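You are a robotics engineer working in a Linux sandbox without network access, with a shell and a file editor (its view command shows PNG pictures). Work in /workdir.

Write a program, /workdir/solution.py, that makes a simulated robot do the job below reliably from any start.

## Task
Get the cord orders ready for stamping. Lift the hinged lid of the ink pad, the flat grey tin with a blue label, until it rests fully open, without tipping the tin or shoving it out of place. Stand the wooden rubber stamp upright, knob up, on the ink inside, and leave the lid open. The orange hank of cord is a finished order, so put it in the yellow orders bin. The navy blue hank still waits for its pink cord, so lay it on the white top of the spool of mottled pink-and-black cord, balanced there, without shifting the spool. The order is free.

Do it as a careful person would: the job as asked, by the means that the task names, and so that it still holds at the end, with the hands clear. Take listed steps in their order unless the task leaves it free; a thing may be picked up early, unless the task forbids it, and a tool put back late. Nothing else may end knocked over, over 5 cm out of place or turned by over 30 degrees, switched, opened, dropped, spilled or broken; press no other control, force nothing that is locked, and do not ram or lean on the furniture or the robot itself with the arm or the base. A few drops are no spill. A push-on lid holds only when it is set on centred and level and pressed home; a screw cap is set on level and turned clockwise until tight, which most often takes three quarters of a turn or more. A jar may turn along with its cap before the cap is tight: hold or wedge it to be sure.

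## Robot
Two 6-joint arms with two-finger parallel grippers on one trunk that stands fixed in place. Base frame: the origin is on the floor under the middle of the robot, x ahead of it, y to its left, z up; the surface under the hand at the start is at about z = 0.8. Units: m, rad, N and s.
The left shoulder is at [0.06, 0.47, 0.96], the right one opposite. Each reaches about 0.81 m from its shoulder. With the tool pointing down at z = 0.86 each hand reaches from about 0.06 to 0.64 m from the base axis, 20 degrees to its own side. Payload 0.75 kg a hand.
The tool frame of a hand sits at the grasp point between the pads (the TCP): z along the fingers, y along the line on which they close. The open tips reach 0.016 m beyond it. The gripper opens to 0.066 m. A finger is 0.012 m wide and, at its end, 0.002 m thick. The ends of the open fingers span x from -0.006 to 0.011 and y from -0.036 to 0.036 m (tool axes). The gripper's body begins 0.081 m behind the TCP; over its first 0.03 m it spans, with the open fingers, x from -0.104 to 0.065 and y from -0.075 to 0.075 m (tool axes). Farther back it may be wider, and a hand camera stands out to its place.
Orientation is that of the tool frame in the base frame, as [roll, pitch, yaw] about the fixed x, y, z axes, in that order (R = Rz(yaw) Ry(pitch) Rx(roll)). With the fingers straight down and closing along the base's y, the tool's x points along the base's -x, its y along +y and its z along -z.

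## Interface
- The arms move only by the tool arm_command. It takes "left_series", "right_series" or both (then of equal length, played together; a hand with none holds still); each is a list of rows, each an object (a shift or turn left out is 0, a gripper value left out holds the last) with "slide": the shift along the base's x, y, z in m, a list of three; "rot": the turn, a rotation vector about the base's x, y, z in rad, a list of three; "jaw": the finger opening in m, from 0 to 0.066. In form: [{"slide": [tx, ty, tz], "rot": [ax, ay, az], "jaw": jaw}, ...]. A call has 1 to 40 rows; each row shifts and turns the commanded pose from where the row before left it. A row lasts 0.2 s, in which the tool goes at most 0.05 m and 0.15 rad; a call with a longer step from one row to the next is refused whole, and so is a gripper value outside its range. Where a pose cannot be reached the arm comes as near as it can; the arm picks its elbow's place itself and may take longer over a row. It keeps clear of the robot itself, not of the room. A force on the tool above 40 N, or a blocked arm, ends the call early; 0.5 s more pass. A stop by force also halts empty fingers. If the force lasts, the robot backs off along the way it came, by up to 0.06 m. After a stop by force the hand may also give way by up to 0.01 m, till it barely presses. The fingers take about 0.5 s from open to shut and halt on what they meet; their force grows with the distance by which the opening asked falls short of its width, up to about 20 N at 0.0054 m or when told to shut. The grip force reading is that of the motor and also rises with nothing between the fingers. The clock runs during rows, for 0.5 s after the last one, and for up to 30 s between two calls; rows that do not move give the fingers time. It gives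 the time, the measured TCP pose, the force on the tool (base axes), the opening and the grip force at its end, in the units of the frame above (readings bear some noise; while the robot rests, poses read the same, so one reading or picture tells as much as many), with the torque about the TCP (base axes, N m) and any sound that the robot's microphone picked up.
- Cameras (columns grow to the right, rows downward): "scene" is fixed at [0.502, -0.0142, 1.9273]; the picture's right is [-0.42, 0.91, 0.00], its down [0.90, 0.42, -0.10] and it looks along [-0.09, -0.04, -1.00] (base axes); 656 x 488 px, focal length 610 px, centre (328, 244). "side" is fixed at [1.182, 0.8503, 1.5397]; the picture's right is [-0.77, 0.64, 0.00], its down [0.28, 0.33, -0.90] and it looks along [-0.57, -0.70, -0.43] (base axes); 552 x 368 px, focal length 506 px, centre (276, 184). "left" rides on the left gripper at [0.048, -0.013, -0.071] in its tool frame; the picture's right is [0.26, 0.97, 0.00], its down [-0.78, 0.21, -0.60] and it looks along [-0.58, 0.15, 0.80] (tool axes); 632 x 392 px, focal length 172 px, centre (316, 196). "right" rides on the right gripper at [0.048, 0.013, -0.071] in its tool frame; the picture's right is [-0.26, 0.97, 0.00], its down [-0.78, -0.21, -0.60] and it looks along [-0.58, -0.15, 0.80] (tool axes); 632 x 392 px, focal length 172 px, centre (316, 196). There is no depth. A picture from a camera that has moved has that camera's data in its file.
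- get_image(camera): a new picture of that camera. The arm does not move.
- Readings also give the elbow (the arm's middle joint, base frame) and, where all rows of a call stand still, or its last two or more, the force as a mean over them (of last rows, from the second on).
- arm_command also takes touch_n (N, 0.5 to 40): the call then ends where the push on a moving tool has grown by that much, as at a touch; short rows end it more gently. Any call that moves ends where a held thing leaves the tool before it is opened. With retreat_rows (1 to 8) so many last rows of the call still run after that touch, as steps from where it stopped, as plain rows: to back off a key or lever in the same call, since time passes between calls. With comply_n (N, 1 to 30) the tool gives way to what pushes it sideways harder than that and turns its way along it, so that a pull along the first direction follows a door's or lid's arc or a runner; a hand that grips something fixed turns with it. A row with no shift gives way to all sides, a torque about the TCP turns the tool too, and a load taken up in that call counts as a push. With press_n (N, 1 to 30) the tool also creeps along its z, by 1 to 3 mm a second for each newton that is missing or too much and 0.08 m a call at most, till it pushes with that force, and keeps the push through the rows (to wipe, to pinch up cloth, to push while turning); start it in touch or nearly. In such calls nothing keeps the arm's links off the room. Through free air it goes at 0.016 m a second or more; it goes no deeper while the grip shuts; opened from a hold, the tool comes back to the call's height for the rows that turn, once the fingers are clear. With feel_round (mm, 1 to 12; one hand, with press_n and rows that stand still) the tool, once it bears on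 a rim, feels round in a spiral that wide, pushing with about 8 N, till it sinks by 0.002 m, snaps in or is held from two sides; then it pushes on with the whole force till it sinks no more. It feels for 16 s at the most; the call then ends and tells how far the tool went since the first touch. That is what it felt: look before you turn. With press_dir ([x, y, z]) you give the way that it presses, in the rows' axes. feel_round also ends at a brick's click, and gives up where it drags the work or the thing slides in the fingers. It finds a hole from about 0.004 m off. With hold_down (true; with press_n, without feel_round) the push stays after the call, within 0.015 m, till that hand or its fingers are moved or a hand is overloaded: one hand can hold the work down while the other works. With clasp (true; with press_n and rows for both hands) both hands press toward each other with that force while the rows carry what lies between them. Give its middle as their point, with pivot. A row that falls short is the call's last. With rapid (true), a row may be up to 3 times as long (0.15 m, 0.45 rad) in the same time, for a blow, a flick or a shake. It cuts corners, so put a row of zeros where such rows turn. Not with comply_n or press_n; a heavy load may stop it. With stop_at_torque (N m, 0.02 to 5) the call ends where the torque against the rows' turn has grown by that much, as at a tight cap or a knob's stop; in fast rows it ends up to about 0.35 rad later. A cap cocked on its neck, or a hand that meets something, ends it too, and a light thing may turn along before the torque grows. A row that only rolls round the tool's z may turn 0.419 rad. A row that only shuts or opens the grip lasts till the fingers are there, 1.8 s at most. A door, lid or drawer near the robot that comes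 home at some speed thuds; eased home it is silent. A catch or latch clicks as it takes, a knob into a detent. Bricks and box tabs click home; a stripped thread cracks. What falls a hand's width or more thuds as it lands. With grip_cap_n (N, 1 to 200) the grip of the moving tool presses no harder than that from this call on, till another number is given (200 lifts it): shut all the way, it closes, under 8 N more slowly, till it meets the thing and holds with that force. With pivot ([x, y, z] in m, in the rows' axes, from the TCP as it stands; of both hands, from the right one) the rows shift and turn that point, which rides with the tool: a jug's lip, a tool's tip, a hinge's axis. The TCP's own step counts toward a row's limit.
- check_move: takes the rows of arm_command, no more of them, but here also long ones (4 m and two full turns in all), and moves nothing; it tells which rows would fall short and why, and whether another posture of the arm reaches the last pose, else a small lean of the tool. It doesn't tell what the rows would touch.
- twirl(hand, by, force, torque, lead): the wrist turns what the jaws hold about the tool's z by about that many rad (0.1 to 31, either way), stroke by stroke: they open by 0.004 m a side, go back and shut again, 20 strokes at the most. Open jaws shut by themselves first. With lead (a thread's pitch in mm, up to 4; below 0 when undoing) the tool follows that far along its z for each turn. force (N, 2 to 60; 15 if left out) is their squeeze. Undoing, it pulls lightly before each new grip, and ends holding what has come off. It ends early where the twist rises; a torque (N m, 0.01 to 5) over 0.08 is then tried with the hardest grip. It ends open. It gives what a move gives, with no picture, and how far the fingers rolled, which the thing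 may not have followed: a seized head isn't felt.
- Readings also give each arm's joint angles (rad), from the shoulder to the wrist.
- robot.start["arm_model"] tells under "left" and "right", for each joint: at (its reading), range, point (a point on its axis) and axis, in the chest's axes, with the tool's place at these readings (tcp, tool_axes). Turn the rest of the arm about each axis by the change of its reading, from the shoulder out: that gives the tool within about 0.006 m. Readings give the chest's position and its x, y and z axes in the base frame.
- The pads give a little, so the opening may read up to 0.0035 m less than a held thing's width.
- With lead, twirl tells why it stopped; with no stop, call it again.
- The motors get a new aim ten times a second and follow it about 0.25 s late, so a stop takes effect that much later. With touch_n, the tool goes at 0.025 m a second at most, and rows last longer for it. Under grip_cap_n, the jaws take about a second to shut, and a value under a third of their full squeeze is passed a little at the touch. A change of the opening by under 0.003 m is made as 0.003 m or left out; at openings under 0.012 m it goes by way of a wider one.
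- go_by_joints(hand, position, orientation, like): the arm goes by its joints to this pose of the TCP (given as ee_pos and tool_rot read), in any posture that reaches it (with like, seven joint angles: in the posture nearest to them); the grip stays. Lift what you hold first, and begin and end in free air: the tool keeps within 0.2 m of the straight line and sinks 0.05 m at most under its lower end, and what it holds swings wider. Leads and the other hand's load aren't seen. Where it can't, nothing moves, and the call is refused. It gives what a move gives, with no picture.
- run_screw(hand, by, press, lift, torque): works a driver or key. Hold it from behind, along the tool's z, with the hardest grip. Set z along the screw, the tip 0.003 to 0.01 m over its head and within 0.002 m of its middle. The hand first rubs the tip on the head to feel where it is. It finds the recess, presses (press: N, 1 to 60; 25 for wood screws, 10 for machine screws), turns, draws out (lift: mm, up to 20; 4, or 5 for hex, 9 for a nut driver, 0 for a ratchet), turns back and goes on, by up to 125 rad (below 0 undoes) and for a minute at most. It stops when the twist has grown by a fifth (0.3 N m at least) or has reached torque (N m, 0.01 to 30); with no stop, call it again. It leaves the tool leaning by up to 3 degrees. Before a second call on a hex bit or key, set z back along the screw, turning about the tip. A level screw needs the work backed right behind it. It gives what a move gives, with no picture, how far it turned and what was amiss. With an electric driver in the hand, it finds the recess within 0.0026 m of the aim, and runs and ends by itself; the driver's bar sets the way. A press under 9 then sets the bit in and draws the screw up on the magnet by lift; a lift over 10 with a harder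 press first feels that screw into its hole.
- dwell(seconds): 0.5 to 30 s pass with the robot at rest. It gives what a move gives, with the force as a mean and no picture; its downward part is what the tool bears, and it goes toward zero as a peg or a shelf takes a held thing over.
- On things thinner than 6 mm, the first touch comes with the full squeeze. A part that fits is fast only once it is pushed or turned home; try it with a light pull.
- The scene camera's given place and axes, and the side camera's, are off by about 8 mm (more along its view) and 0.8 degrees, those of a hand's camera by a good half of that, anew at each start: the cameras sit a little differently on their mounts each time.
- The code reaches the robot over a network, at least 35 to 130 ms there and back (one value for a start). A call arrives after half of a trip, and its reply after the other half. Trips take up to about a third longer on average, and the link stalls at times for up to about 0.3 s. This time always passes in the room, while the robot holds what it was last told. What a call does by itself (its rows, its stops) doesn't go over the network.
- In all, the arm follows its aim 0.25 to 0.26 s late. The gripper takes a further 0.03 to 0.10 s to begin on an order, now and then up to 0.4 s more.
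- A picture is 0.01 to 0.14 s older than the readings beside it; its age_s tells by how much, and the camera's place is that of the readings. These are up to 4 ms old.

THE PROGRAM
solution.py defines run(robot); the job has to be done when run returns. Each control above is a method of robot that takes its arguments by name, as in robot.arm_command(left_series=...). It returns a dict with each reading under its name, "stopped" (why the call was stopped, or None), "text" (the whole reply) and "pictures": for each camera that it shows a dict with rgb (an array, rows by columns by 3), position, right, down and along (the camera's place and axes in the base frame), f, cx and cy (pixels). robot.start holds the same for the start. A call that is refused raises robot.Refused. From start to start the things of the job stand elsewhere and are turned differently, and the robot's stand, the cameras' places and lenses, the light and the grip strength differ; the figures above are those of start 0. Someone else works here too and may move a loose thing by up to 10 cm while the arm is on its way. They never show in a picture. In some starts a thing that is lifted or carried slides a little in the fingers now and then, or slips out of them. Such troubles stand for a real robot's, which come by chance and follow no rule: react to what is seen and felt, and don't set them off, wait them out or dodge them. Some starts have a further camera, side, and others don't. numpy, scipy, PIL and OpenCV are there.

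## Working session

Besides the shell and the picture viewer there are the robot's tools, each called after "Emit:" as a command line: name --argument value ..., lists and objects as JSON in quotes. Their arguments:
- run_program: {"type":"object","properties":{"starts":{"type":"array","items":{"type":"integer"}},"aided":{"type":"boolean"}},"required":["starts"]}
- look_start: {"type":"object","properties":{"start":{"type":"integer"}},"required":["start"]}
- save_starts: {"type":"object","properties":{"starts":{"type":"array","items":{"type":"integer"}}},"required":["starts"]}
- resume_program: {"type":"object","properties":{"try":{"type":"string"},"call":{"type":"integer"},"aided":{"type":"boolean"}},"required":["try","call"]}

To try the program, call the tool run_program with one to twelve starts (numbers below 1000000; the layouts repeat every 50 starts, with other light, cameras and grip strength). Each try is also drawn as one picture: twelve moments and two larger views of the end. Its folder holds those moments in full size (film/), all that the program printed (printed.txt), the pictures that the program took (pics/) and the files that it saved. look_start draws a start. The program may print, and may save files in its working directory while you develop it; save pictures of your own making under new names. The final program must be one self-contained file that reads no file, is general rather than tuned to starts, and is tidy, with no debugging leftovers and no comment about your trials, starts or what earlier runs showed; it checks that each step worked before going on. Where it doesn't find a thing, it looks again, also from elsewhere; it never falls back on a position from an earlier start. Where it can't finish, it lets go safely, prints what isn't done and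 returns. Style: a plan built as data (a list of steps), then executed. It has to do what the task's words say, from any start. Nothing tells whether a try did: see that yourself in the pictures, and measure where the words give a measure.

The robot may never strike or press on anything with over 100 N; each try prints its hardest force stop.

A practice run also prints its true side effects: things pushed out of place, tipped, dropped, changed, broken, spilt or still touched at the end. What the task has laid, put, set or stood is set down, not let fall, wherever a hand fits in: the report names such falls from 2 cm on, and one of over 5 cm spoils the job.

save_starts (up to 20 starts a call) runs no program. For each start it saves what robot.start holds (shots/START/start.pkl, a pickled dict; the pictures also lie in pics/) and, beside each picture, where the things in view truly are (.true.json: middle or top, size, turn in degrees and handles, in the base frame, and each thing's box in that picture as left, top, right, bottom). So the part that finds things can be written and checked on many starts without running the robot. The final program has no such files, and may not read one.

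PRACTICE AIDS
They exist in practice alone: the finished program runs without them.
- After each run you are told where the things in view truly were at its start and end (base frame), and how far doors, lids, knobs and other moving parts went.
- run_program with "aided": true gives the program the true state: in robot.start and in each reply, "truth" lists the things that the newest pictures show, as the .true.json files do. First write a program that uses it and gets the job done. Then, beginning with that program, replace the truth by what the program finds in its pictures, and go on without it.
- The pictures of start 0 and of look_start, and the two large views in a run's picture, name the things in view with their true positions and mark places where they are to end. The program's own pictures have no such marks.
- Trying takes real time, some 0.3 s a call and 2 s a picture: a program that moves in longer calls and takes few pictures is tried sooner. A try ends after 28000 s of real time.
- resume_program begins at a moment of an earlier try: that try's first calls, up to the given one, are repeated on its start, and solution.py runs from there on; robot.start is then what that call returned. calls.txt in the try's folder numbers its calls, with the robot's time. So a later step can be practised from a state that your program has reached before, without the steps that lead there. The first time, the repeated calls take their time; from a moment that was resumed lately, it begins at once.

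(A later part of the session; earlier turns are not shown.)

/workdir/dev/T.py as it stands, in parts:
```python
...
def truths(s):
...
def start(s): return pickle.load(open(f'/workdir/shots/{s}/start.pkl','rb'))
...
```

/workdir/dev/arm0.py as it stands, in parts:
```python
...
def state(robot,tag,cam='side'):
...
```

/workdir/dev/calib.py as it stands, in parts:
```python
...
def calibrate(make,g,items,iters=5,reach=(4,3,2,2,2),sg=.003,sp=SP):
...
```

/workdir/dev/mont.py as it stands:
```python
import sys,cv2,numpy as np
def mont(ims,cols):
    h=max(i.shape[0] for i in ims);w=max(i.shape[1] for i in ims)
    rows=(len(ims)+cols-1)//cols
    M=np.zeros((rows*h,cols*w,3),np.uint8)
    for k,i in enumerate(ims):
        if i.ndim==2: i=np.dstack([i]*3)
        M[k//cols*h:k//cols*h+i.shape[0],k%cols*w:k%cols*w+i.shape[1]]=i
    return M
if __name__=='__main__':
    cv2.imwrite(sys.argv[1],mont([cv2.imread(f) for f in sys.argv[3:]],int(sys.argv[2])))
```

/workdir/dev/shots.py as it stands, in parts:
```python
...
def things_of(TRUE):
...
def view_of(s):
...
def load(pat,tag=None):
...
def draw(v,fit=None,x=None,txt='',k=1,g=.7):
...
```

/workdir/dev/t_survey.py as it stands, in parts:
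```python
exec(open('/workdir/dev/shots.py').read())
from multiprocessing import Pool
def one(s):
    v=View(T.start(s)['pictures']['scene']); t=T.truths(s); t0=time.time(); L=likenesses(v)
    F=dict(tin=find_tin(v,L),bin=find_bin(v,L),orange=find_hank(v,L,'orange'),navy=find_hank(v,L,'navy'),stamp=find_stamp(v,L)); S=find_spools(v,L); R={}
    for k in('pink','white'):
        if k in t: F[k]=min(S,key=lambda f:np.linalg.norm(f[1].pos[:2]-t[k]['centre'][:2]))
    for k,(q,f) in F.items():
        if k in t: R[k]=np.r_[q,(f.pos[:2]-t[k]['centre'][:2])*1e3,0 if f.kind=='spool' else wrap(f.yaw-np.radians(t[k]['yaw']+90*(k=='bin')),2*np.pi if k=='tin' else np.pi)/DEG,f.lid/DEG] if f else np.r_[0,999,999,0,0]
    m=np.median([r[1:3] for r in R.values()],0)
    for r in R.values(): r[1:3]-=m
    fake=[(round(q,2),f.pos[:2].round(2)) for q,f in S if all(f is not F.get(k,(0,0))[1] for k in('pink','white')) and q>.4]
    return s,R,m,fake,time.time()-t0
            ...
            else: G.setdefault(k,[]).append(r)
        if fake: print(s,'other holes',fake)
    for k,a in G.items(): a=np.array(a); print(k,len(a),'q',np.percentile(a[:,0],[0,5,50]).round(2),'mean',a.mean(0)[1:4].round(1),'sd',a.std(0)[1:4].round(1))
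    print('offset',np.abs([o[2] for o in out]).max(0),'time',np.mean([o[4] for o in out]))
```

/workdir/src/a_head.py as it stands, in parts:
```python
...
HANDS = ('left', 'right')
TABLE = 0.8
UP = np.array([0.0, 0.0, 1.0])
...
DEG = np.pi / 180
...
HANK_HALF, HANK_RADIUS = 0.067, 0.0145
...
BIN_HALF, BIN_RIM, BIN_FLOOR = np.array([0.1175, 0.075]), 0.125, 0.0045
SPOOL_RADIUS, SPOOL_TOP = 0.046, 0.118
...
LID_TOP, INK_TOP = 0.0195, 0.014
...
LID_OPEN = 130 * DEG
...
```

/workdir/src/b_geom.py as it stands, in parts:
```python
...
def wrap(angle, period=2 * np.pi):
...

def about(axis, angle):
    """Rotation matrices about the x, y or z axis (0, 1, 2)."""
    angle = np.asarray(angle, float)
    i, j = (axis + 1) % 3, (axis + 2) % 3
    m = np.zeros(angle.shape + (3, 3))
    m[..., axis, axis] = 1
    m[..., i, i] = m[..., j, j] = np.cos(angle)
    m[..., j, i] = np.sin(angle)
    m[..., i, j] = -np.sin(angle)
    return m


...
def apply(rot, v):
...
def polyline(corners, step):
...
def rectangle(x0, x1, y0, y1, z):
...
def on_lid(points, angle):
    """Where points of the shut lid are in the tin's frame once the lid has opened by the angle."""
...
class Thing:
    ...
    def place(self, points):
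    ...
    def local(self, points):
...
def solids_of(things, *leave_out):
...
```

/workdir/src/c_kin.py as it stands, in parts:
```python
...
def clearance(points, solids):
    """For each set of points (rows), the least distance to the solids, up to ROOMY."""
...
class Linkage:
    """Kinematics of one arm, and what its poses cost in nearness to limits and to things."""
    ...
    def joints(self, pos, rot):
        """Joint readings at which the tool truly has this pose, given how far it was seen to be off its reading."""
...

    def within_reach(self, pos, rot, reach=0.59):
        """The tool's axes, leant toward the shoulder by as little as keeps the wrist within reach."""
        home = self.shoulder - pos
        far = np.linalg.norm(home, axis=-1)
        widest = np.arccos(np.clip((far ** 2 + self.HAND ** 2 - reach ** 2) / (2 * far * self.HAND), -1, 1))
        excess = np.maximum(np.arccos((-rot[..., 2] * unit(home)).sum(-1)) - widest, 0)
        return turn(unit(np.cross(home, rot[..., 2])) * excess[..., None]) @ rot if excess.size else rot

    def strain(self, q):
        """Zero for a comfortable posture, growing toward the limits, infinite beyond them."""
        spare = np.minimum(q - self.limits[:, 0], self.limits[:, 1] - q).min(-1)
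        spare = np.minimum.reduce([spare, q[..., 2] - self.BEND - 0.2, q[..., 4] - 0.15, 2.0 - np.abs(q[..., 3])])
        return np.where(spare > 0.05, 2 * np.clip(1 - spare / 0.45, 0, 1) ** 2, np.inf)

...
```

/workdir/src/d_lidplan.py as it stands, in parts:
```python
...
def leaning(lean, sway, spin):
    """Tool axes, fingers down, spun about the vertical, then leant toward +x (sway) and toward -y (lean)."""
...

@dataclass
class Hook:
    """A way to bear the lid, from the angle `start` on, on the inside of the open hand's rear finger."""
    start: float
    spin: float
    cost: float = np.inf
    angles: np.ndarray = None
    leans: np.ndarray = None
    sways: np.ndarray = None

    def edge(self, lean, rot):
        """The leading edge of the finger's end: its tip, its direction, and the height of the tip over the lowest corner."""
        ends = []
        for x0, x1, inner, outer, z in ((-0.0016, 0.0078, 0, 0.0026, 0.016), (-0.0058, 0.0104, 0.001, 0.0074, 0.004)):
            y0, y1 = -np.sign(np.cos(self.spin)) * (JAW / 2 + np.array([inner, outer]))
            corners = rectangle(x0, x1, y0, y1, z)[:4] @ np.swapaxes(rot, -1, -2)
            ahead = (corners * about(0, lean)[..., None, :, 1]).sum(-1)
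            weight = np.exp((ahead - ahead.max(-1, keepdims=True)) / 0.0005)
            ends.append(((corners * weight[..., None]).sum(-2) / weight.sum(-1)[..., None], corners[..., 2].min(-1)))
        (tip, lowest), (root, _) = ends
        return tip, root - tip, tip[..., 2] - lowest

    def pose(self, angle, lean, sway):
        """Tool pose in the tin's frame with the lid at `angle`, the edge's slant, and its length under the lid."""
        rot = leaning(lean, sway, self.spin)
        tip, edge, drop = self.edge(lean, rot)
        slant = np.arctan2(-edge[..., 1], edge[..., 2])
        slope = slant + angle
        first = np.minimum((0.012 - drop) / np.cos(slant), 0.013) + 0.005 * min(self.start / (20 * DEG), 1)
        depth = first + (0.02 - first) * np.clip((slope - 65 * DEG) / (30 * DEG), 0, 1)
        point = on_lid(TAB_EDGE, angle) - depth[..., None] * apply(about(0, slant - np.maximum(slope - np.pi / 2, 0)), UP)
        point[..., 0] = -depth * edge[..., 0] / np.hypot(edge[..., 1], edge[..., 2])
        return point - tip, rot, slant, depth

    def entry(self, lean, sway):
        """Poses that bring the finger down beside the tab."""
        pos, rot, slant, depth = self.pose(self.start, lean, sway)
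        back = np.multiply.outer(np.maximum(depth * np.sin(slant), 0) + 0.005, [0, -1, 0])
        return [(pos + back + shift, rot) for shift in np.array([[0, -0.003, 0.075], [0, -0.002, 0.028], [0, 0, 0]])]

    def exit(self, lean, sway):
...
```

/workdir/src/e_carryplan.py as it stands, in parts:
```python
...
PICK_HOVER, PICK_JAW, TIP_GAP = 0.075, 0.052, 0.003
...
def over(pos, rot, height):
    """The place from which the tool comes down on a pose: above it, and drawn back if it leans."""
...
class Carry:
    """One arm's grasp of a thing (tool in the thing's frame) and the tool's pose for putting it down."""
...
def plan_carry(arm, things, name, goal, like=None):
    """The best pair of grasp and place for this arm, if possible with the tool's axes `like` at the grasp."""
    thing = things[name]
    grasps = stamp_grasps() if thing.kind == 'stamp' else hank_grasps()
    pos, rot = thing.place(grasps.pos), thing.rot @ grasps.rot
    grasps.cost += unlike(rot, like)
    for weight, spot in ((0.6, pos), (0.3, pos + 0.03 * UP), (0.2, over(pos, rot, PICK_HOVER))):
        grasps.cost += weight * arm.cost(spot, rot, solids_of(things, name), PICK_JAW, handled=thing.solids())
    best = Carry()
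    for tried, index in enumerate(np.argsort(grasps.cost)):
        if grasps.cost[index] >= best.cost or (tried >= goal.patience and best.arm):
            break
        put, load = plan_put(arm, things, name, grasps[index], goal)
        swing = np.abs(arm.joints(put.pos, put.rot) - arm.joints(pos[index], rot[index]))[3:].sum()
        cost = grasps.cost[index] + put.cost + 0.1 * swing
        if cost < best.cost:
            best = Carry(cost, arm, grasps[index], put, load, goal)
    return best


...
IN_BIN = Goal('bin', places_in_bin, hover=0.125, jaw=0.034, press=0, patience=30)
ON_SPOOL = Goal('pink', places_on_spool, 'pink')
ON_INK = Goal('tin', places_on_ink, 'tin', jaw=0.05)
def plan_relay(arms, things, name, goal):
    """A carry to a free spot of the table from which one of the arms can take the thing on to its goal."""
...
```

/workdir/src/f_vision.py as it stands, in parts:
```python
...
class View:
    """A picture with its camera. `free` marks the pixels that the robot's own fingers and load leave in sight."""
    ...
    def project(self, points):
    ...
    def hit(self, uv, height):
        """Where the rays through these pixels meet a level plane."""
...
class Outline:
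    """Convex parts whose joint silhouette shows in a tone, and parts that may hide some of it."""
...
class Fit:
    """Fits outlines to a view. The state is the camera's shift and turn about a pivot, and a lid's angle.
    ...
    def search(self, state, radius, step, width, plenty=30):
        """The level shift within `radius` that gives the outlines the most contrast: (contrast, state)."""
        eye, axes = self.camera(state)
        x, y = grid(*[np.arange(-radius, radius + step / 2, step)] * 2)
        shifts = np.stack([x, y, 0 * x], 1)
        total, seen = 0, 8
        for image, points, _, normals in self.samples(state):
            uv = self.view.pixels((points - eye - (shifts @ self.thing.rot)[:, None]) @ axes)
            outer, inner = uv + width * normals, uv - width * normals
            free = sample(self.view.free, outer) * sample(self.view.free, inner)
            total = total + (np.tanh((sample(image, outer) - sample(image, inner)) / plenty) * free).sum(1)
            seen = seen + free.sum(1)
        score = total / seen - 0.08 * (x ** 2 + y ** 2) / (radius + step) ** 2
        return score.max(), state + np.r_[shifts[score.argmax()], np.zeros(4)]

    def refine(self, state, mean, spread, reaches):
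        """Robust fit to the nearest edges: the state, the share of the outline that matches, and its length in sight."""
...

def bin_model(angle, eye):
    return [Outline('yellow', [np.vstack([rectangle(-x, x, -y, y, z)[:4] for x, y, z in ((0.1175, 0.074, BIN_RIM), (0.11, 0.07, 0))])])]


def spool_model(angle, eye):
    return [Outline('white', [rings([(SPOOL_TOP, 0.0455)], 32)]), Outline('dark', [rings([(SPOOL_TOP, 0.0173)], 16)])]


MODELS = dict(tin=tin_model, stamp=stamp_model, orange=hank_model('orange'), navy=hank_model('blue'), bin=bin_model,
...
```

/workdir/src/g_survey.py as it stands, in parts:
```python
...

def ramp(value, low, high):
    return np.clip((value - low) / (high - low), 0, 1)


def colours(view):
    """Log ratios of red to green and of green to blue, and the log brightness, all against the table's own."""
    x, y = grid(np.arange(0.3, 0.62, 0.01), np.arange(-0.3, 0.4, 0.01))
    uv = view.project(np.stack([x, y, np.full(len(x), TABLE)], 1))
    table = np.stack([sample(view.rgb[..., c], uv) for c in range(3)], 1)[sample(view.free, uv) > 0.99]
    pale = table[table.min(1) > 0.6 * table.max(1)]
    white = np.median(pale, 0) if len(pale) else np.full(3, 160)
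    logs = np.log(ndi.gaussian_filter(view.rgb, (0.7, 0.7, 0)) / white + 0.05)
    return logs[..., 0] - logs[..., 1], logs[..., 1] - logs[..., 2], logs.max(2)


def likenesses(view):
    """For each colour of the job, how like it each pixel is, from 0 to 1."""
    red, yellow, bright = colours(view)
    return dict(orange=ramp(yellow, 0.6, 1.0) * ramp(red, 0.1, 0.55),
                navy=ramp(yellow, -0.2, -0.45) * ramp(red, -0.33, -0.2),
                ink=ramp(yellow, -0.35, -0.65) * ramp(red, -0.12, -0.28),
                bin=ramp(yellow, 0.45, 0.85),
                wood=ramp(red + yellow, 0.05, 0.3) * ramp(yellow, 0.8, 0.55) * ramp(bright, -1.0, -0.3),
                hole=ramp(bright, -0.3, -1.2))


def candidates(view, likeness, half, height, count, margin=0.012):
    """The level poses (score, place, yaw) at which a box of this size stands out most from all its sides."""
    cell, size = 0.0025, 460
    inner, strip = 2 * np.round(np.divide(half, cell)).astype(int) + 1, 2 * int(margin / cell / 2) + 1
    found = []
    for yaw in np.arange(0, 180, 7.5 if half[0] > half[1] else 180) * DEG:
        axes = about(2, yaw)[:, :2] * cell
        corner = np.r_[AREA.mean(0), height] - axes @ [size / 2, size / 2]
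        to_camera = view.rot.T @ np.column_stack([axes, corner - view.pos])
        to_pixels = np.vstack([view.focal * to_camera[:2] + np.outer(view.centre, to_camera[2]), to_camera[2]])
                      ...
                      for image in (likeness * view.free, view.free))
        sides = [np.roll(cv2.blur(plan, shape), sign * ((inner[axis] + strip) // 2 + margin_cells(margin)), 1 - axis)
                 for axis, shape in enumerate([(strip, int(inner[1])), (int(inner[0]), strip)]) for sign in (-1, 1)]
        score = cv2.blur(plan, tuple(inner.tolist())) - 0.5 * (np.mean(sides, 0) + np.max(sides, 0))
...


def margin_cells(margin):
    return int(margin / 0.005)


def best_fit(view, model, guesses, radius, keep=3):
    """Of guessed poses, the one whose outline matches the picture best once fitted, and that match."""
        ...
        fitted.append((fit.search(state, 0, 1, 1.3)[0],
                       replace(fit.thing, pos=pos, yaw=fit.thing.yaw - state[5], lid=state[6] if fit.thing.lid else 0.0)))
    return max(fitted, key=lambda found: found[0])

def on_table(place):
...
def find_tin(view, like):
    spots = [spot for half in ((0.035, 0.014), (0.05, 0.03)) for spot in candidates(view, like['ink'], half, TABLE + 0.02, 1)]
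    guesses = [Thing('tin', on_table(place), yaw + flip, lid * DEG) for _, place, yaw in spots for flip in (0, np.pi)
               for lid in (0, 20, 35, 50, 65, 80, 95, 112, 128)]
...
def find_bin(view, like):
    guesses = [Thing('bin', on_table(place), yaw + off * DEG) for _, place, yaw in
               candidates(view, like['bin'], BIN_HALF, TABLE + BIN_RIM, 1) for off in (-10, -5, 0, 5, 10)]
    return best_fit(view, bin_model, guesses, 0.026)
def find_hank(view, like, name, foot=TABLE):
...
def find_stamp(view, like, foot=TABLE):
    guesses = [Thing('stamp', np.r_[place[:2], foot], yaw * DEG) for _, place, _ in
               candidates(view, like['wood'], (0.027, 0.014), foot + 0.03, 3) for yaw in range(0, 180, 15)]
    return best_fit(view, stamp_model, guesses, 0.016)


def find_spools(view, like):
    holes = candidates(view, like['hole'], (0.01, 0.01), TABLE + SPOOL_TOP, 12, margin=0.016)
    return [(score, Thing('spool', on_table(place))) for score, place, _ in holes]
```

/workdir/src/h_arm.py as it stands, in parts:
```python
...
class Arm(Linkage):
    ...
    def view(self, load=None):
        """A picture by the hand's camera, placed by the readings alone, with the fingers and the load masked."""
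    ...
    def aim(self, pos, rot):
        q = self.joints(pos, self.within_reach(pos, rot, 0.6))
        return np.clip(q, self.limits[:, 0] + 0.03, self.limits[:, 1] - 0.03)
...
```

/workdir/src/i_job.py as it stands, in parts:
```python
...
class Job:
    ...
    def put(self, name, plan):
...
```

View /tmp/m.png

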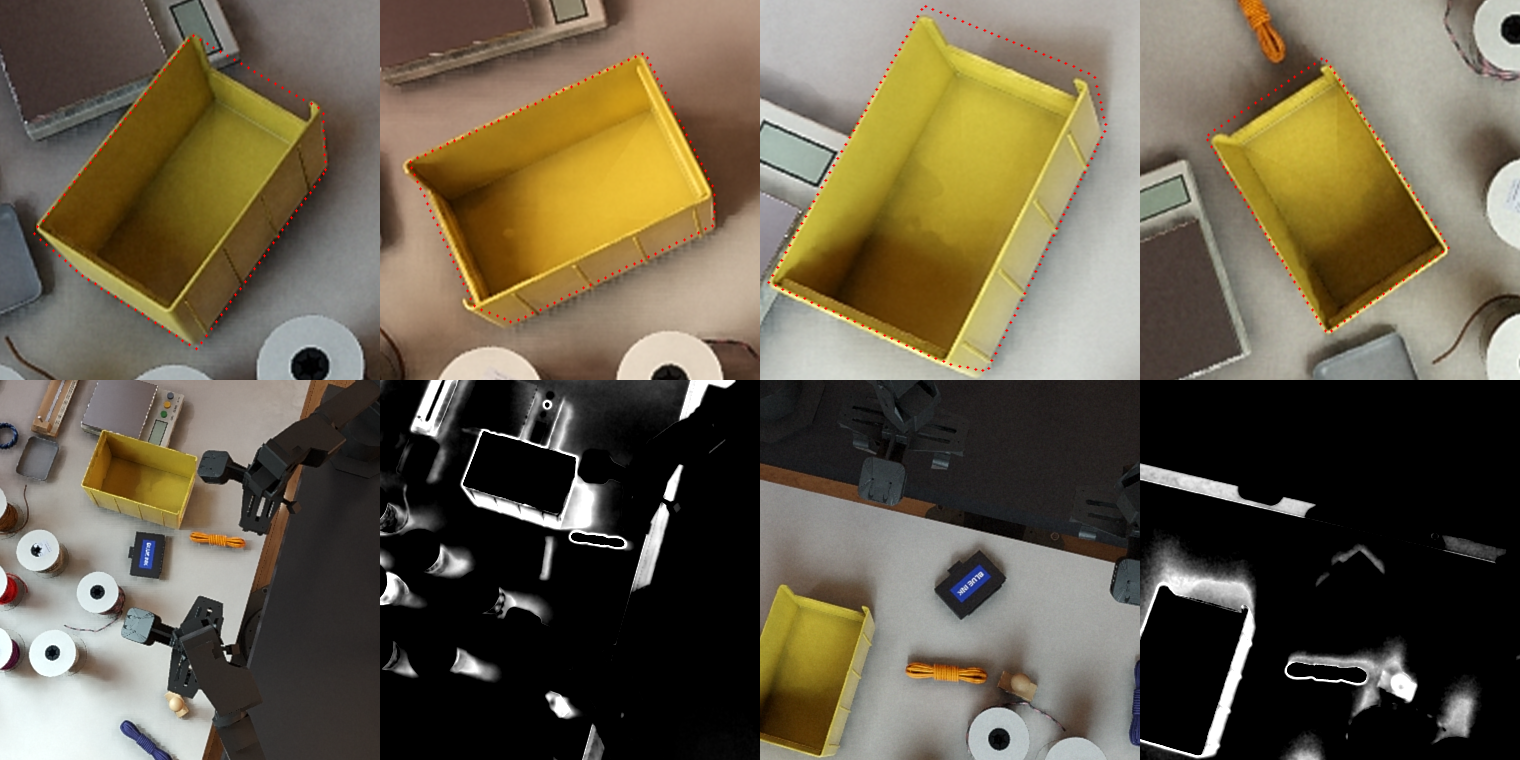

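```bash
cd /workdir; cat > /tmp/a.py <<'E'
exec(open('/workdir/dev/calib.py').read())
def mk(x0=-.1175,x1=.1175,y=.074,z=.125,lx0=-.115,lx1=.115,ly=.072,f=.06,fx=.1175,t=.006):
    side=np.array([[x0,y,z],[x1,y,z],[x0,y-t,z],[x1,y-t,z],[lx0,ly,0],[lx1,ly,0],[lx0,ly-t,0],[lx1,ly-t,0]])
    tub=np.array([[x0,y-.002,z],[lx0,ly-.002,0],[lx1,ly-.002,0],[fx,y-.002,f]]); tub=np.vstack([tub,tub*[1,-1,1]])
    return lambda a,e:[Outline('yellow',[side,side*[1,-1,1],tub])]
I=[]
for s in list(range(0,35,2))+list(range(51,85,2)):
    v=View(T.start(s)['pictures']['scene']); t=T.truths(s)['bin']; c=np.r_[t['centre'][:2],.8]; h=np.array(t['handles'][0])-c
    y=np.radians(t['yaw']+90); b=[best_fit(v,mk(),[Thing('bin',c,y+f)],.034) for f in(0,np.pi)]; k=int(b[1][0]>b[0][0]); print(k,end='')
    P=[f for q,f in find_spools(v,likenesses(v)) if np.linalg.norm(f.pos[:2]-T.truths(s)['pink']['centre'][:2])<.04][0]; c[:2]+=P.pos[:2]-T.truths(s)['pink']['centre'][:2]
    I.append((v,Thing('bin',c,y+k*np.pi),c))
M,X=calibrate(mk,dict(x0=-.1175,x1=.1175,y=.074,lx0=-.115,lx1=.115,ly=.072,f=.06,fx=.1175),I,iters=8,reach=(5,5,4,4,3,3,2,2),sg=.01,sp=np.array([.003,.003,.001,.001,.001,.03,1e-4]))
o=[cv2.getRectSubPix(draw(v,Fit(v,M,t,p),x,k=2,g=1),(380,380),tuple(map(float,2*v.project(t.pos+[0,0,.08])))) for (v,t,p),x in list(zip(I,X))[3::8]]
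cv2.imwrite('/tmp/m.png',mont(o,4))
E
python3 /tmp/a.py
```

```text
11111111111111111111111110111111111q 0.76 0.51 {'x0': -0.116, 'x1': 0.1165, 'y': 0.0742, 'lx0': -0.109, 'lx1': 0.1109, 'ly': 0.0711, 'f': 0.0605, 'fx': 0.1186}
mean [ 1.268 -0.727 -0.047  0.     0.003 -0.026] sd [2.681 3.255 1.354 0.021 0.014 0.615]
```

View /tmp/m.png

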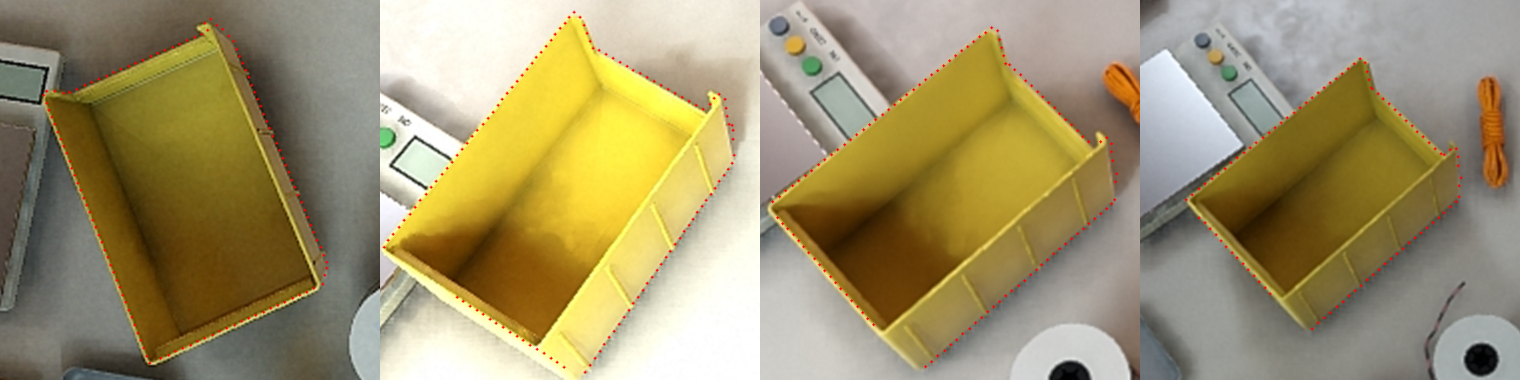

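```bash
cd /workdir; python3 - <<'E'
p='src/f_vision.py'; s=open(p).read()
old=s[s.index("def bin_model"):s.index("def spool_model")]
new='''def bin_model(angle, eye):
    """Two high sides, and between them a tub whose front (+x) is low."""
    side = np.vstack([rectangle(-x, x, y - 0.006, y, z)[:4] for x, y, z in ((0.1163, 0.0742, BIN_RIM), (0.11, 0.0711, 0))])
    tub = np.array([[-0.1163, 0.072, BIN_RIM], [-0.11, 0.069, 0], [0.11, 0.069, 0], [0.1186, 0.072, 0.0605]])
    return [Outline('yellow', [side, side * [1, -1, 1], np.vstack([tub, tub * [1, -1, 1]])])]


'''
s=s.replace(old,new); open(p,'w').write(s)
p='src/g_survey.py'; s=open(p).read()
old=s[s.index("def likenesses"):s.index("def candidates")]
new='''def likenesses(view):
    """For each colour of the job, how like it each pixel is, from 0 to 1."""
    red, yellow, bright = colours(view)
    pale = ndi.binary_opening((np.abs(red) < 0.15) & (np.abs(yellow) < 0.3) & (bright > -0.45), iterations=4)
    table = np.zeros(pale.shape, np.uint8)
    if pale.any():
        cv2.fillConvexPoly(table, cv2.convexHull(cv2.findNonZero(pale.astype(np.uint8))), 1)
    vivid = ndi.maximum_filter(ramp(yellow, 0.65, 0.95), 7)
    return dict(orange=ramp(yellow, 0.6, 1.0) * ramp(red, 0.1, 0.55),
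                navy=ramp(yellow, -0.2, -0.45) * ramp(red, -0.33, -0.2),
                ink=ramp(yellow, -0.35, -0.65) * ramp(red, -0.12, -0.28),
                bin=ramp(yellow, 0.45, 0.85),
                wood=ramp(red + yellow, 0.05, 0.3) * ramp(bright, -1.0, -0.3) * (1 - vivid) * table,
                hole=ramp(bright, -0.3, -1.2))


'''
s=s.replace(old,new)
s=s.replace("margin=0.012):","margin=5):").replace("inner, strip = 2 * np.round(np.divide(half, cell)).astype(int) + 1, 2 * int(margin / cell / 2) + 1","inner, strip = 2 * np.round(np.divide(half, cell)).astype(int) + 1, 5")
s=s.replace("count, margin=5):","count, gap=2):").replace("margin_cells(margin)), 1","gap), 1")
s=s[:s.index("def margin_cells")]+s[s.index("def best_fit"):]
s=s.replace("for off in (-10, -5, 0, 5, 10)]","for off in (-6, 0, 6, 174, 180, 186)]")
s=s.replace("foot + 0.03, 3)","foot + 0.03, 5)").replace("guesses, 0.016)","guesses, 0.016, 6)")
s=s.replace("lid=state[6] if fit.thing.lid else 0.0","lid=state[6] if state[6] > 12 * DEG else 0.0")
old=s[s.index("def find_spools"):]
new='''def find_spools(view, like):
    """Spools are told by the round black hole in their white top."""
    holes = candidates(view, like['hole'], (0.01, 0.01), TABLE + SPOOL_TOP, 8, gap=4)
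    fits = [best_fit(view, lambda *at: spool_model(*at)[1:], [Thing('spool', on_table(place))], 0.006) for _, place, _ in holes]
    return fits
'''
s=s.replace(old,new); open(p,'w').write(s)
p='dev/t_survey.py'; s=open(p).read()
s=s.replace("fake=[(round(q,2),f.pos[:2].round(2)) for q,f in S if all(f is not F.get(k,(0,0))[1] for k in('pink','white')) and q>.4]","fake=[round(float(q),2) for q,f in S if f and all(f is not F.get(k,(0,0))[1] for k in('pink','white')) and not(f.pos[0]>.58 and f.pos[1]>.1 and q>.9)]").replace("        if fake: print(s,'other holes',fake)\n","").replace("min(S,key=","min([f for f in S if f[1]],key=")
s=s.replace("    print('offset'","    print('fake holes',sorted(sum([o[3] for o in out],[]))[-8:])\n    print('offset'")
open(p,'w').write(s)
E
OMP_NUM_THREADS=1 python3 dev/t_survey.py
```

```text
21 white [   0.8  -50.9 -144.5    0.     0. ] 0.79
22 white [   0.8  -27.6 -205.     0.     0. ] 0.79
53 white [   0.3   78.3 -151.9    0.     0. ] 0.31
56 bin [0.5 6.2 9.4 1.3 0. ] 0.55
58 bin [ 0.5 -7.6 -7.2 -1.1  0. ] 0.53
59 white [   0.4 -107.6  -34.5    0.     0. ] 0.44
65 bin [ 0.6  8.7 -4.7  1.8  0. ] 0.6
68 bin [  0.7 -10.    1.9  -0.4   0. ] 0.72
73 bin [ 0.7  6.6 -6.6  0.6  0. ] 0.71
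73 orange [ 0.7 -0.3 -9.4  0.9  0. ] 0.66
tin 70 q [0.61 0.76 0.87] mean [ 0.2  0.1 -0. ] sd [1.2 1.2 0.6]
bin 65 q [0.46 0.52 0.61] mean [-1.6  0.  -0. ] sd [2.7 3.1 0.6]
orange 69 q [0.36 0.52 0.7 ] mean [ 0.4  0.8 -0.1] sd [2.2 1.7 0.9]
navy 70 q [0.35 0.57 0.65] mean [0.9 0.1 0. ] sd [2.5 2.6 0.6]
stamp 70 q [0.54 0.57 0.66] mean [-0.8  0.2 -0.2] sd [1.6 1.8 1.2]
pink 70 q [0.7  0.72 0.76] mean [-0.1 -0.2  0. ] sd [1.4 1.3 0. ]
white 57 q [0.65 0.7  0.76] mean [ 0.  -1.4  0. ] sd [1.8 1.9 0. ]
fake holes [0.74, 0.74, 0.76, 0.76, 0.76, 0.76, 0.77, 0.79]
offset [27.465 29.294] time 2.2839728491646905
```

```bash
cd /workdir; python3 - <<'E'
p='src/f_vision.py'; s=open(p).read()
s=s.replace("total, seen = 0, 8","total = seen = 0").replace("seen = seen + free.sum(1)","seen = seen + (free + 0.06).sum(1)"); open(p,'w').write(s)
p='src/g_survey.py'; s=open(p).read()
s=s.replace("    return fits\n","    return [spool for match, spool in fits if match > 0.8]\n")
s+='''

def seen_on(view, thing, support, height, half):
    """Whether the camera sees the thing's middle in front of this much of the support's top."""
    middle = view.project(thing.pos + 0.015 * UP)
    return (np.abs(support.local(view.hit(middle, TABLE + height + 0.015))[:2]) < half).all()


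def find_things(view, spools):
    """The things of the job that the view shows, by name. A hank may lie on a spool, the stamp may stand on the tin."""
    like = likenesses(view)
    found = dict(tin=find_tin(view, like), bin=find_bin(view, like), stamp=find_stamp(view, like))
    tin, stamp = found['tin'][1], found['stamp'][1]
    if tin and stamp and seen_on(view, stamp, tin, INK_TOP, (0.055, 0.038)):
        found['stamp'] = find_stamp(view, like, TABLE + INK_TOP)
    for name in ('orange', 'navy'):
        found[name] = _, hank = find_hank(view, like, name)
        if hank and any(seen_on(view, hank, spool, SPOOL_TOP, SPOOL_RADIUS) for spool in spools):
            found[name] = find_hank(view, like, name, TABLE + SPOOL_TOP)
    return found
'''
open(p,'w').write(s)
E
cat > /tmp/a.py <<'E'
exec(open('/workdir/dev/shots.py').read())
from multiprocessing import Pool
def one(s):
    v=view_of(s); W=things_of(s['true']); S=find_spools(v,likenesses(v)); F=find_things(v,[replace(W['pink'],pos=W['pink'].pos+find_tin(v,likenesses(v))[1].pos-W['tin'].pos)]); m=F['tin'][1].pos-W['tin'].pos; o=s['id']+' S%d'%len(S)
    for k,(q,f) in F.items():
        e=(f.pos-W[k].pos-m)*1e3 if f else np.full(3,999); y=wrap(f.yaw-W[k].yaw,2*np.pi if k=='tin' else np.pi)/DEG if f else 0
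        if k=='tin' and W[k].lid>.1: o+=' lid %.0f/%.0f q%.2f'%(f.lid/DEG,W[k].lid/DEG,q)
        if np.linalg.norm(e)>11 or abs(y)>5 or q<.5: o+=' [%s q%.2f %s %.0f]'%(k,q,e.round(),y)
    return o
print(*[o for o in Pool(2).map(one,[s for s in load('00[78]*','scene')]) if len(o)>14],sep='\n')
E=[]
for s in load('00[78]*','tin'):
    t=things_of(s['true'])['tin']
    if t.lid>.3:
        g=replace(t,lid=min(t.lid+.05,LID_OPEN)); fit=Fit(view_of(s),tin_model,g,s['tool'][0]); m=np.r_[np.zeros(6),g.lid]; _,x=fit.search(m,.03,.003,5); x,q,n=fit.refine(x,m,np.array([.02,.02,.008,.06,.06,.06,.15]),(12,8,5,3,2,2)); E.append('%.0f:%+.1f(%.2f)%s'%(t.lid/DEG,(x[6]-t.lid)/DEG,q,'L'*(s['load'] is not None)))
print(*E)
E
OMP_NUM_THREADS=1 python3 /tmp/a.py
```

```text
multiprocessing.pool.RemoteTraceback: 
"""
Traceback (most recent call last):
  File "/tmp/a.py", line 4, in one
    v=view_of(s); W=things_of(s['true']); S=find_spools(v,likenesses(v)); F=find_things(v,[replace(W['pink'],pos=W['pink'].pos+find_tin(v,likenesses(v))[1].pos-W['tin'].pos)]); m=F['tin'][1].pos-W['tin'].pos; o=s['id']+' S%d'%len(S)
                                                                                                                               ^^^^^^^^^^^^^^^^^^^^^^^^^^^^^^^^
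AttributeError: 'NoneType' object has no attribute 'pos'
"""

The above exception was the direct cause of the following exception:

Traceback (most recent call last):
  File "/tmp/a.py", line 10, in <module>
    print(*[o for o in Pool(2).map(one,[s for s in load('00[78]*','scene')]) if len(o)>14],sep='\n')
                       ~~~~~~~~~~~^^^^^^^^^^^^^^^^^^^^^^^^^^^^^^^^^^^^^^^^^^
AttributeError: 'NoneType' object has no attribute 'pos'
```

```bash
cd /workdir; cat > /tmp/b.py <<'E'
exec(open('/workdir/dev/shots.py').read())
for s in load('00[78]*','scene'):
    v=view_of(s); W=things_of(s['true'])
    if W['tin'].lid>1:
        r,y,b=colours(v); L=likenesses(v); m=(y<-.3)&(np.hypot(*(np.mgrid[:488,:656][::-1]-v.project(W['tin'].pos)[:,None,None]))<40)
        print(s['id'],np.median(r[m]).round(2),np.median(y[m]).round(2),np.median(b[m]).round(2),[round(float(c[0]),2) for c in candidates(v,L['ink'],(.05,.03),.82,2)])
E
python3 /tmp/b.py
```

```text
007.1.11 -0.25 -0.8 -0.45 [0.73]
007.1.15 -0.17 -0.69 -0.91 [0.23, 0.18]
007.2.16 -0.32 -0.87 -0.23 [0.86]
007.2.20 -0.26 -0.8 -0.53 [0.41, 0.21]
008.0.13 -0.35 -0.83 -0.11 [0.9]
008.0.17 -0.26 -0.76 -0.37 [0.43, 0.22]
008.26.12 -0.27 -0.83 -0.28 [0.8]
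008.27.17 -0.39 -0.81 -0.16 [0.96]
008.27.21 -0.27 -0.68 -0.53 [0.45, 0.25]
008.6.17 -0.38 -0.84 -0.11 [0.92]
008.6.21 -0.3 -0.79 -0.33 [0.46, 0.24]
008.8.13 -0.28 -0.87 -0.32 [0.82]
008.8.17 -0.22 -0.79 -0.61 [0.33, 0.17]
```

```bash
cd /workdir; python3 - <<'E'
p='src/g_survey.py'; s=open(p).read()
s=s.replace("ink=ramp(yellow, -0.35, -0.65) * ramp(red, -0.12, -0.28),","ink=ramp(yellow, -0.3, -0.6) * ramp(red, 0.0, -0.25),")
s=s.replace("""    spots = [spot for half in ((0.035, 0.014), (0.05, 0.03)) for spot in candidates(view, like['ink'], half, TABLE + 0.02, 1)]
""","""    spots = [spot for half in ((0.035, 0.014), (0.05, 0.03)) for spot in candidates(view, like['ink'], half, TABLE + 0.02, 2)]
""")
open(p,'w').write(s)
E
OMP_NUM_THREADS=1 python3 /tmp/a.py 2>&1 | tail -30 | cut -c1-400
```

```text
multiprocessing.pool.RemoteTraceback: 
"""
Traceback (most recent call last):
  File "/tmp/a.py", line 4, in one
    v=view_of(s); W=things_of(s['true']); S=find_spools(v,likenesses(v)); F=find_things(v,[replace(W['pink'],pos=W['pink'].pos+find_tin(v,likenesses(v))[1].pos-W['tin'].pos)]); m=F['tin'][1].pos-W['tin'].pos; o=s['id']+' S%d'%len(S)
                                                                                                                               ^^^^^^^^^^^^^^^^^^^^^^^^^^^^^^^^
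AttributeError: 'NoneType' object has no attribute 'pos'
"""

The above exception was the direct cause of the following exception:

Traceback (most recent call last):
  File "/tmp/a.py", line 10, in <module>
    print(*[o for o in Pool(2).map(one,[s for s in load('00[78]*','scene')]) if len(o)>14],sep='\n')
                       ~~~~~~~~~~~^^^^^^^^^^^^^^^^^^^^^^^^^^^^^^^^^^^^^^^^^^
AttributeError: 'NoneType' object has no attribute 'pos'
```

```bash
cd /workdir; cat > /tmp/b.py <<'E'
exec(open('/workdir/dev/shots.py').read())
for s in load('00[78]*','scene'):
    v=view_of(s); W=things_of(s['true']); L=likenesses(v)
    if not candidates(v,L['ink'],(.035,.014),.82,2) or (W['tin'].lid>.3 and find_tin(v,L)[1] is None):
        print(s['id'],W['tin'].lid/DEG,L['ink'].max(),v.project(W['tin'].pos)); cv2.imwrite('/tmp/m.png',v.rgb[...,::-1])
E
python3 /tmp/b.py
```

```text
008.26.16 -0.0 0.5269952 [364.662 221.079][ WARN:0@18.499] global loadsave.cpp:1063 imwrite_ Unsupported depth image for selected encoder is fallbacked to CV_8U.
```

View /tmp/m.png

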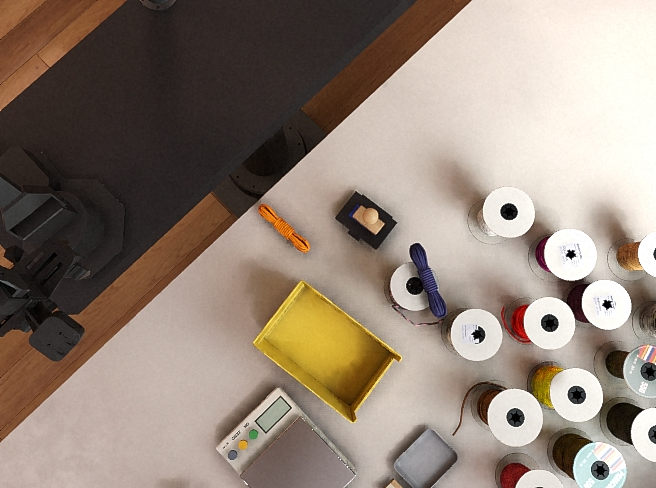

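```bash
cd /workdir; python3 - <<'E'
p='src/g_survey.py'; s=open(p).read()
s=s.replace("""    spots = [spot for half in ((0.035, 0.014), (0.05, 0.03)) for spot in candidates(view, like['ink'], half, TABLE + 0.02, 2)]
""","""    spots = [spot for colour, half, count in (('ink', (0.035, 0.014), 2), ('ink', (0.05, 0.03), 1), ('black', (0.053, 0.035), 1))
             for spot in candidates(view, like[colour], half, TABLE + 0.02, count)]
""").replace("hole=ramp","black=ramp").replace("like['hole']","like['black']")
open(p,'w').write(s)
E
OMP_NUM_THREADS=1 python3 /tmp/a.py 2>&1 | tail -30 | cut -c1-600
```

```text
007.1.11 S2 lid 128/130 q0.92
007.1.15 S2 lid 128/130 q0.87
007.2.11 S2 lid 45/47 q0.89
007.2.16 S2 lid 98/128 q0.74 [tin q0.74 [0. 0. 0.] 180]
007.2.20 S2 lid 73/128 q0.70
008.0.13 S1 lid 124/126 q0.85
008.0.17 S1 lid 124/126 q0.84
008.26.7 S2 [navy q0.64 [ 0. -2. 12.] 0]
008.26.12 S2 lid 130/130 q0.86 [navy q0.64 [ 0. -2. 12.] 0]
008.26.16 S2 [navy q0.64 [-1. -3. 12.] 0]
008.27.12 S1 lid 39/38 q0.75
008.27.17 S1 lid 132/130 q0.90
008.27.21 S1 lid 132/130 q0.89
008.6.4 S2 [orange q0.43 [-27. -17.  -4.] -1]
008.6.8 S1 [orange q0.43 [-22. -14.  -4.] -2]
008.6.12 S1 lid 47/47 q0.90 [orange q0.43 [-22. -13.  -4.] -1]
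008.6.17 S1 lid 131/130 q0.82 [stamp q0.39 [-17.  -5.   0.] 68] [orange q0.42 [-25. -15.  -4.] -1]
008.6.21 S1 lid 123/123 q0.84 [orange q0.42 [-27. -16.  -4.] -1]
008.8.13 S1 lid 126/126 q0.84
008.8.17 S1 lid 126/126 q0.79
130:-0.5(0.70) 130:+7.0(0.77)L 47:+0.7(0.88) 47:+2.3(0.89) 47:+1.9(0.86) 128:-7.2(0.73) 128:+5.8(0.64)L 126:+1.8(0.84) 126:+3.9(0.90)L 130:+2.9(0.77) 39:-4.4(0.82)L 38:-5.1(0.92) 38:-3.6(0.91) 38:+1.1(0.78) 130:+2.4(0.67) 130:+0.1(0.73)L 47:+3.0(0.70) 47:+6.0(0.82) 47:+6.3(0.88) 130:+0.9(0.81) 123:+3.6(0.80)L 126:+3.0(0.69) 126:+3.0(0.84)L
```

```bash
cd /workdir; python3 - <<'E'
p='src/c_kin.py'; s=open(p).read()
s=s.replace("reach=0.59)","reach=0.58)").replace("q[..., 2] - self.BEND - 0.2,","q[..., 2] - self.BEND - 0.42,"); open(p,'w').write(s)
p='src/h_arm.py'; s=open(p).read(); s=s.replace("rot, 0.6))","rot, 0.592))"); open(p,'w').write(s)
p='src/d_lidplan.py'; s=open(p).read()
old=s[s.index("@dataclass\nclass Pinch"):]
new='''@dataclass
class Pinch:
    """A way to raise the shut lid by the angle `lift`, holding the ends of its tab, where no finger gets under it."""
    lean: float
    sway: float
    spin: float
    lift: float
    cost: float = np.inf
    jaw = 0.046

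    def along(self, angle):
        rot = about(1, self.sway) @ leaning(self.lean, 0, self.spin)
        outline = polyline([[-0.0141, 0, -0.02], [-0.0016, 0, 0.016], [0.0078, 0, 0.016], [0.0134, 0, -0.01]], 0.001) @ rot.T
        rise = 0.007 + self.jaw / 2 * abs(self.sway) - outline[:, 2].min()
        tab = np.array([0, -0.044, 0.019])
        pos = np.array([(rise - tab[2]) * np.tan(self.sway),
                        -0.04 - outline[outline[:, 2] + rise < LID_TOP + 0.015 * abs(self.sway), 1].max(), rise])
        return on_lid(tab, angle) + pos - tab, np.broadcast_to(rot, np.shape(angle) + (3, 3))


def plan_pinch(arm, things, lift):
    tin, solids = things['tin'], solids_of(things, 'tin')
    pinches = [Pinch(*np.array(angles) * DEG, lift) for angles in itertools.product(np.arange(-45, 46, 7.5), (0, -10, 10), (-90, 90))]
    pos, rot = map(np.array, zip(*(pinch.along(np.array([0, 0, 0.33, 0.67, 1, 1]) * lift) for pinch in pinches)))
    pos[:, [0, -1]] += 0.06 * UP
    for pinch, cost in zip(pinches, arm.cost(tin.place(pos), tin.rot @ rot, solids, Pinch.jaw)):
        pinch.cost = 2 * cost.mean() + abs(pinch.lean) + 5 * abs(pinch.sway)
    return min(pinches, key=lambda pinch: pinch.cost)


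def plan_lid(arms, things):
    """The cost of opening the lid, and the arm and the way (a Hook or a Pinch) to begin with."""
    def best(planner, angle):
        return min(((way.cost, arm, way) for arm in arms for way in [planner(arm, things, angle)]), key=lambda found: found[0])

    choices = [best(plan_hook, things['tin'].lid)]
    for lift in np.array([26, 38, 50]) * DEG if things['tin'].lid < 10 * DEG else ():
        if min(choice[0] for choice in choices) > 2 + 3 * lift:
            cost, arm, pinch = best(plan_pinch, lift)
            choices.append((cost + best(plan_hook, lift - 5 * DEG)[0] + 1 + 3 * lift, arm, pinch))
    return min(choices, key=lambda choice: choice[0])


'''
s=s.replace(old,new); open(p,'w').write(s)
p='src/e_carryplan.py'; s=open(p).read()
s=s.replace("""    best = Carry()
    for tried,""","""    eye = over(pos, rot, PICK_HOVER) + apply(rot, [0.048, 0, -0.071])
    sight = eye[:, None] + np.linspace(0.1, 0.9, 9)[:, None] * (thing.pos + 0.015 * UP - eye)[:, None]
    grasps.cost += 3 * ramp(clearance(sight, solids_of(things, name)), 0.02, 0)
    best = Carry()
    for tried,""")
open(p,'w').write(s)
p='src/g_survey.py'; s=open(p).read(); r=s[s.index("def ramp"):s.index("def colours")]; s=s.replace(r,''); open(p,'w').write(s)
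p='src/b_geom.py'; s=open(p).read(); s=s.replace("def about(",r+"def about("); open(p,'w').write(s)
E
cat > dev/t_plan.py <<'E'
exec(open('/workdir/dev/shots.py').read())
from multiprocessing import Pool
def world(s):
    t=T.truths(s); W={}
    for k,kind in(('tin','tin'),('stamp','stamp'),('orange','hank'),('navy','hank'),('bin','bin'),('pink','spool'),('white','spool')):
        if k in t: W[k]=Thing(kind,np.array(t[k]['centre'][:2]+[.8]),np.radians(t[k]['yaw']+(270 if k=='bin' else 0)))
    return W
def one(s):
    W=world(s); A=[Linkage(T.start(s),h) for h in HANDS]; o=[]; t0=time.time()
    for name,goal in(('orange',IN_BIN),('navy',ON_SPOOL),('stamp',ON_INK)):
        if name=='stamp':
            c,a,w=plan_lid(A,W); o.append('lid %s%.1f'%(a.hand[0],c)+(' P%d(%.1f)'%(round(w.lift/DEG),w.cost) if isinstance(w,Pinch) else '')); W['tin'].lid=LID_OPEN
        c=min((plan_carry(a,W,name,goal) for a in A),key=lambda c:c.cost); o.append('%s%.1f'%(c.arm.hand[0],c.cost) if c.arm else 'INF')
        if c.cost>8: r=plan_relay(A,W,name,goal); o[-1]+='(relay %.1f)'%r.cost
        if name=='orange': W.pop(name)
        if name=='navy': W[name]=Thing('hank',W['pink'].pos+[0,0,.118],-.7)
    return '%d: '%s+' '.join(o)+' %ds'%(time.time()-t0)
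if __name__=='__main__': print(*Pool(2).map(one,list(map(int,sys.argv[1:])) or range(35)),sep='\n')
E
OMP_NUM_THREADS=1 python3 dev/t_plan.py
```

```text
0: r6.7 l1.9 lid l0.5 l0.1 2s
1: r8.6(relay 10.2) l2.8 lid l0.0 l0.0 22s
2: r6.2 l0.6 lid l3.2 P26(0.0) l0.0 2s
3: r6.9 l1.9 lid l0.0 l0.1 1s
4: r5.9 l3.1 lid l1.5 l0.3 2s
5: r8.2(relay 7.5) l1.9 lid r0.8 l0.7 37s
6: r9.6(relay 9.6) l1.7 lid l4.8 P50(0.6) l1.6 17s
7: r8.0 l1.1 lid r0.0 l0.1 1s
8: r14.8(relay 13.9) l1.3 lid l2.8 l0.1 11s
9: r13.3(relay 13.2) l1.8 lid l0.0 l0.1 21s
10: r13.6(relay 14.3) l2.0 lid l4.5 l0.2 20s
11: r6.8 l1.8 lid l0.0 l0.1 2s
12: r13.3(relay 12.5) l0.9 lid r0.0 l0.2 9s
13: r5.8 l1.0 lid r0.0 l0.1 1s
14: r8.1(relay 7.8) l0.8 lid r0.1 l0.5 31s
15: r8.2(relay 8.1) l1.8 lid r1.3 l0.7 21s
16: r5.9 l2.0 lid l3.6 l0.3 3s
17: r10.0(relay 11.5) l1.9 lid l0.9 l0.1 18s
18: r8.5(relay 8.2) l1.0 lid l1.0 l0.2 29s
19: r6.8 l3.4 lid l0.8 l0.2 1s
20: r6.6 l4.2 lid l0.7 l0.4 2s
21: r7.6 l0.8 lid r1.6 l0.4 1s
22: r5.8 l1.0 lid r1.2 l0.2 3s
23: r9.8(relay 8.7) l0.4 lid l3.3 P26(0.5) l0.2 17s
24: r5.9 r1.8 lid r0.4 l0.4 2s
25: r7.0 l2.8 lid l3.0 r0.8 1s
26: r17.7(relay 11.1) INF(relay 3.5) lid r1.3 l4.7 46s
27: r6.1 l0.7 lid r8.7 P50(4.1) l1.0 2s
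28: r5.9 l0.9 lid l2.1 l0.1 3s
29: r6.0 l2.1 lid l0.3 l0.2 2s
30: r6.8 INF(relay 5.0) lid r1.5 r0.4 8s
31: r7.9 l1.0 lid r0.0 l0.2 2s
32: r6.7 l0.8 lid l0.9 l0.7 1s
33: INF(relay inf) l0.7 lid r0.4 l0.1 38s
34: r6.5 l1.3 lid r0.5 l1.0 1s
```

```bash
cd /workdir; cat > /tmp/a.py <<'E'
exec(open('/workdir/dev/t_plan.py').read().split("if __name__")[0])
for s in (33,26,8,9,10,12,0,1):
    W=world(s); A=[Linkage(T.start(s),h) for h in HANDS]; a=A[1]; b=W['bin']
    c=plan_carry(a,W,'orange',IN_BIN); o=''
    if c.arm:
        Rt=c.put.rot@c.grasp.rot.T; pt=c.put.pos-Rt@c.grasp.pos+Rt@[0,0,HANK_RADIUS]
        o='grasp %.1f put %.1f tool %s hank %s pitch %.0f bend %.2f'%(c.grasp.cost,c.put.cost,(b.rot.T@c.put.rot[:,2]).round(2),b.local(pt).round(3),np.arcsin(Rt[2,0])/DEG,a.joints(c.put.pos,c.put.rot)[2]-a.BEND)
    print(s,b.pos[:2],round(wrap(b.yaw)/DEG),'shoulder in bin',b.local(a.shoulder).round(2),o)
E
python3 /tmp/a.py
```

```text
33 [ 0.61  -0.139] -81 shoulder in bin [ 0.24 -0.59  0.16] 
26 [ 0.592 -0.264] 8 shoulder in bin [-0.56 -0.13  0.16] grasp 5.1 put 12.4 tool [ 0.17  0.13 -0.98] hank [0.028 0.008 0.054] pitch 18 bend 0.74
8 [ 0.608 -0.109] 10 shoulder in bin [-0.6  -0.26  0.16] grasp 0.6 put 14.1 tool [ 0.41 -0.   -0.91] hank [-0.028  0.     0.058] pitch -24 bend 0.61
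9 [ 0.587 -0.141] 87 shoulder in bin [-0.36  0.51  0.16] grasp 1.0 put 12.1 tool [ 0.11 -0.15 -0.98] hank [-0.028 -0.008  0.054] pitch -24 bend 0.64
10 [ 0.631 -0.173] 171 shoulder in bin [0.52 0.38 0.16] grasp 0.9 put 12.6 tool [-0.11 -0.15 -0.98] hank [ 0.028 -0.008  0.054] pitch -24 bend 0.52
12 [ 0.626 -0.187] 165 shoulder in bin [0.47 0.42 0.16] grasp 0.9 put 12.2 tool [-0.31  0.   -0.95] hank [0.    0.    0.054] pitch -12 bend 0.53
0 [ 0.591 -0.221] 7 shoulder in bin [-0.56 -0.18  0.16] grasp 1.1 put 5.5 tool [ 0.1   0.   -0.99] hank [0.    0.    0.042] pitch -24 bend 0.77
1 [ 0.605 -0.213] 2 shoulder in bin [-0.55 -0.24  0.16] grasp 3.2 put 5.2 tool [ 0.03 -0.   -1.  ] hank [-0.028 -0.     0.038] pitch 18 bend 0.76
```

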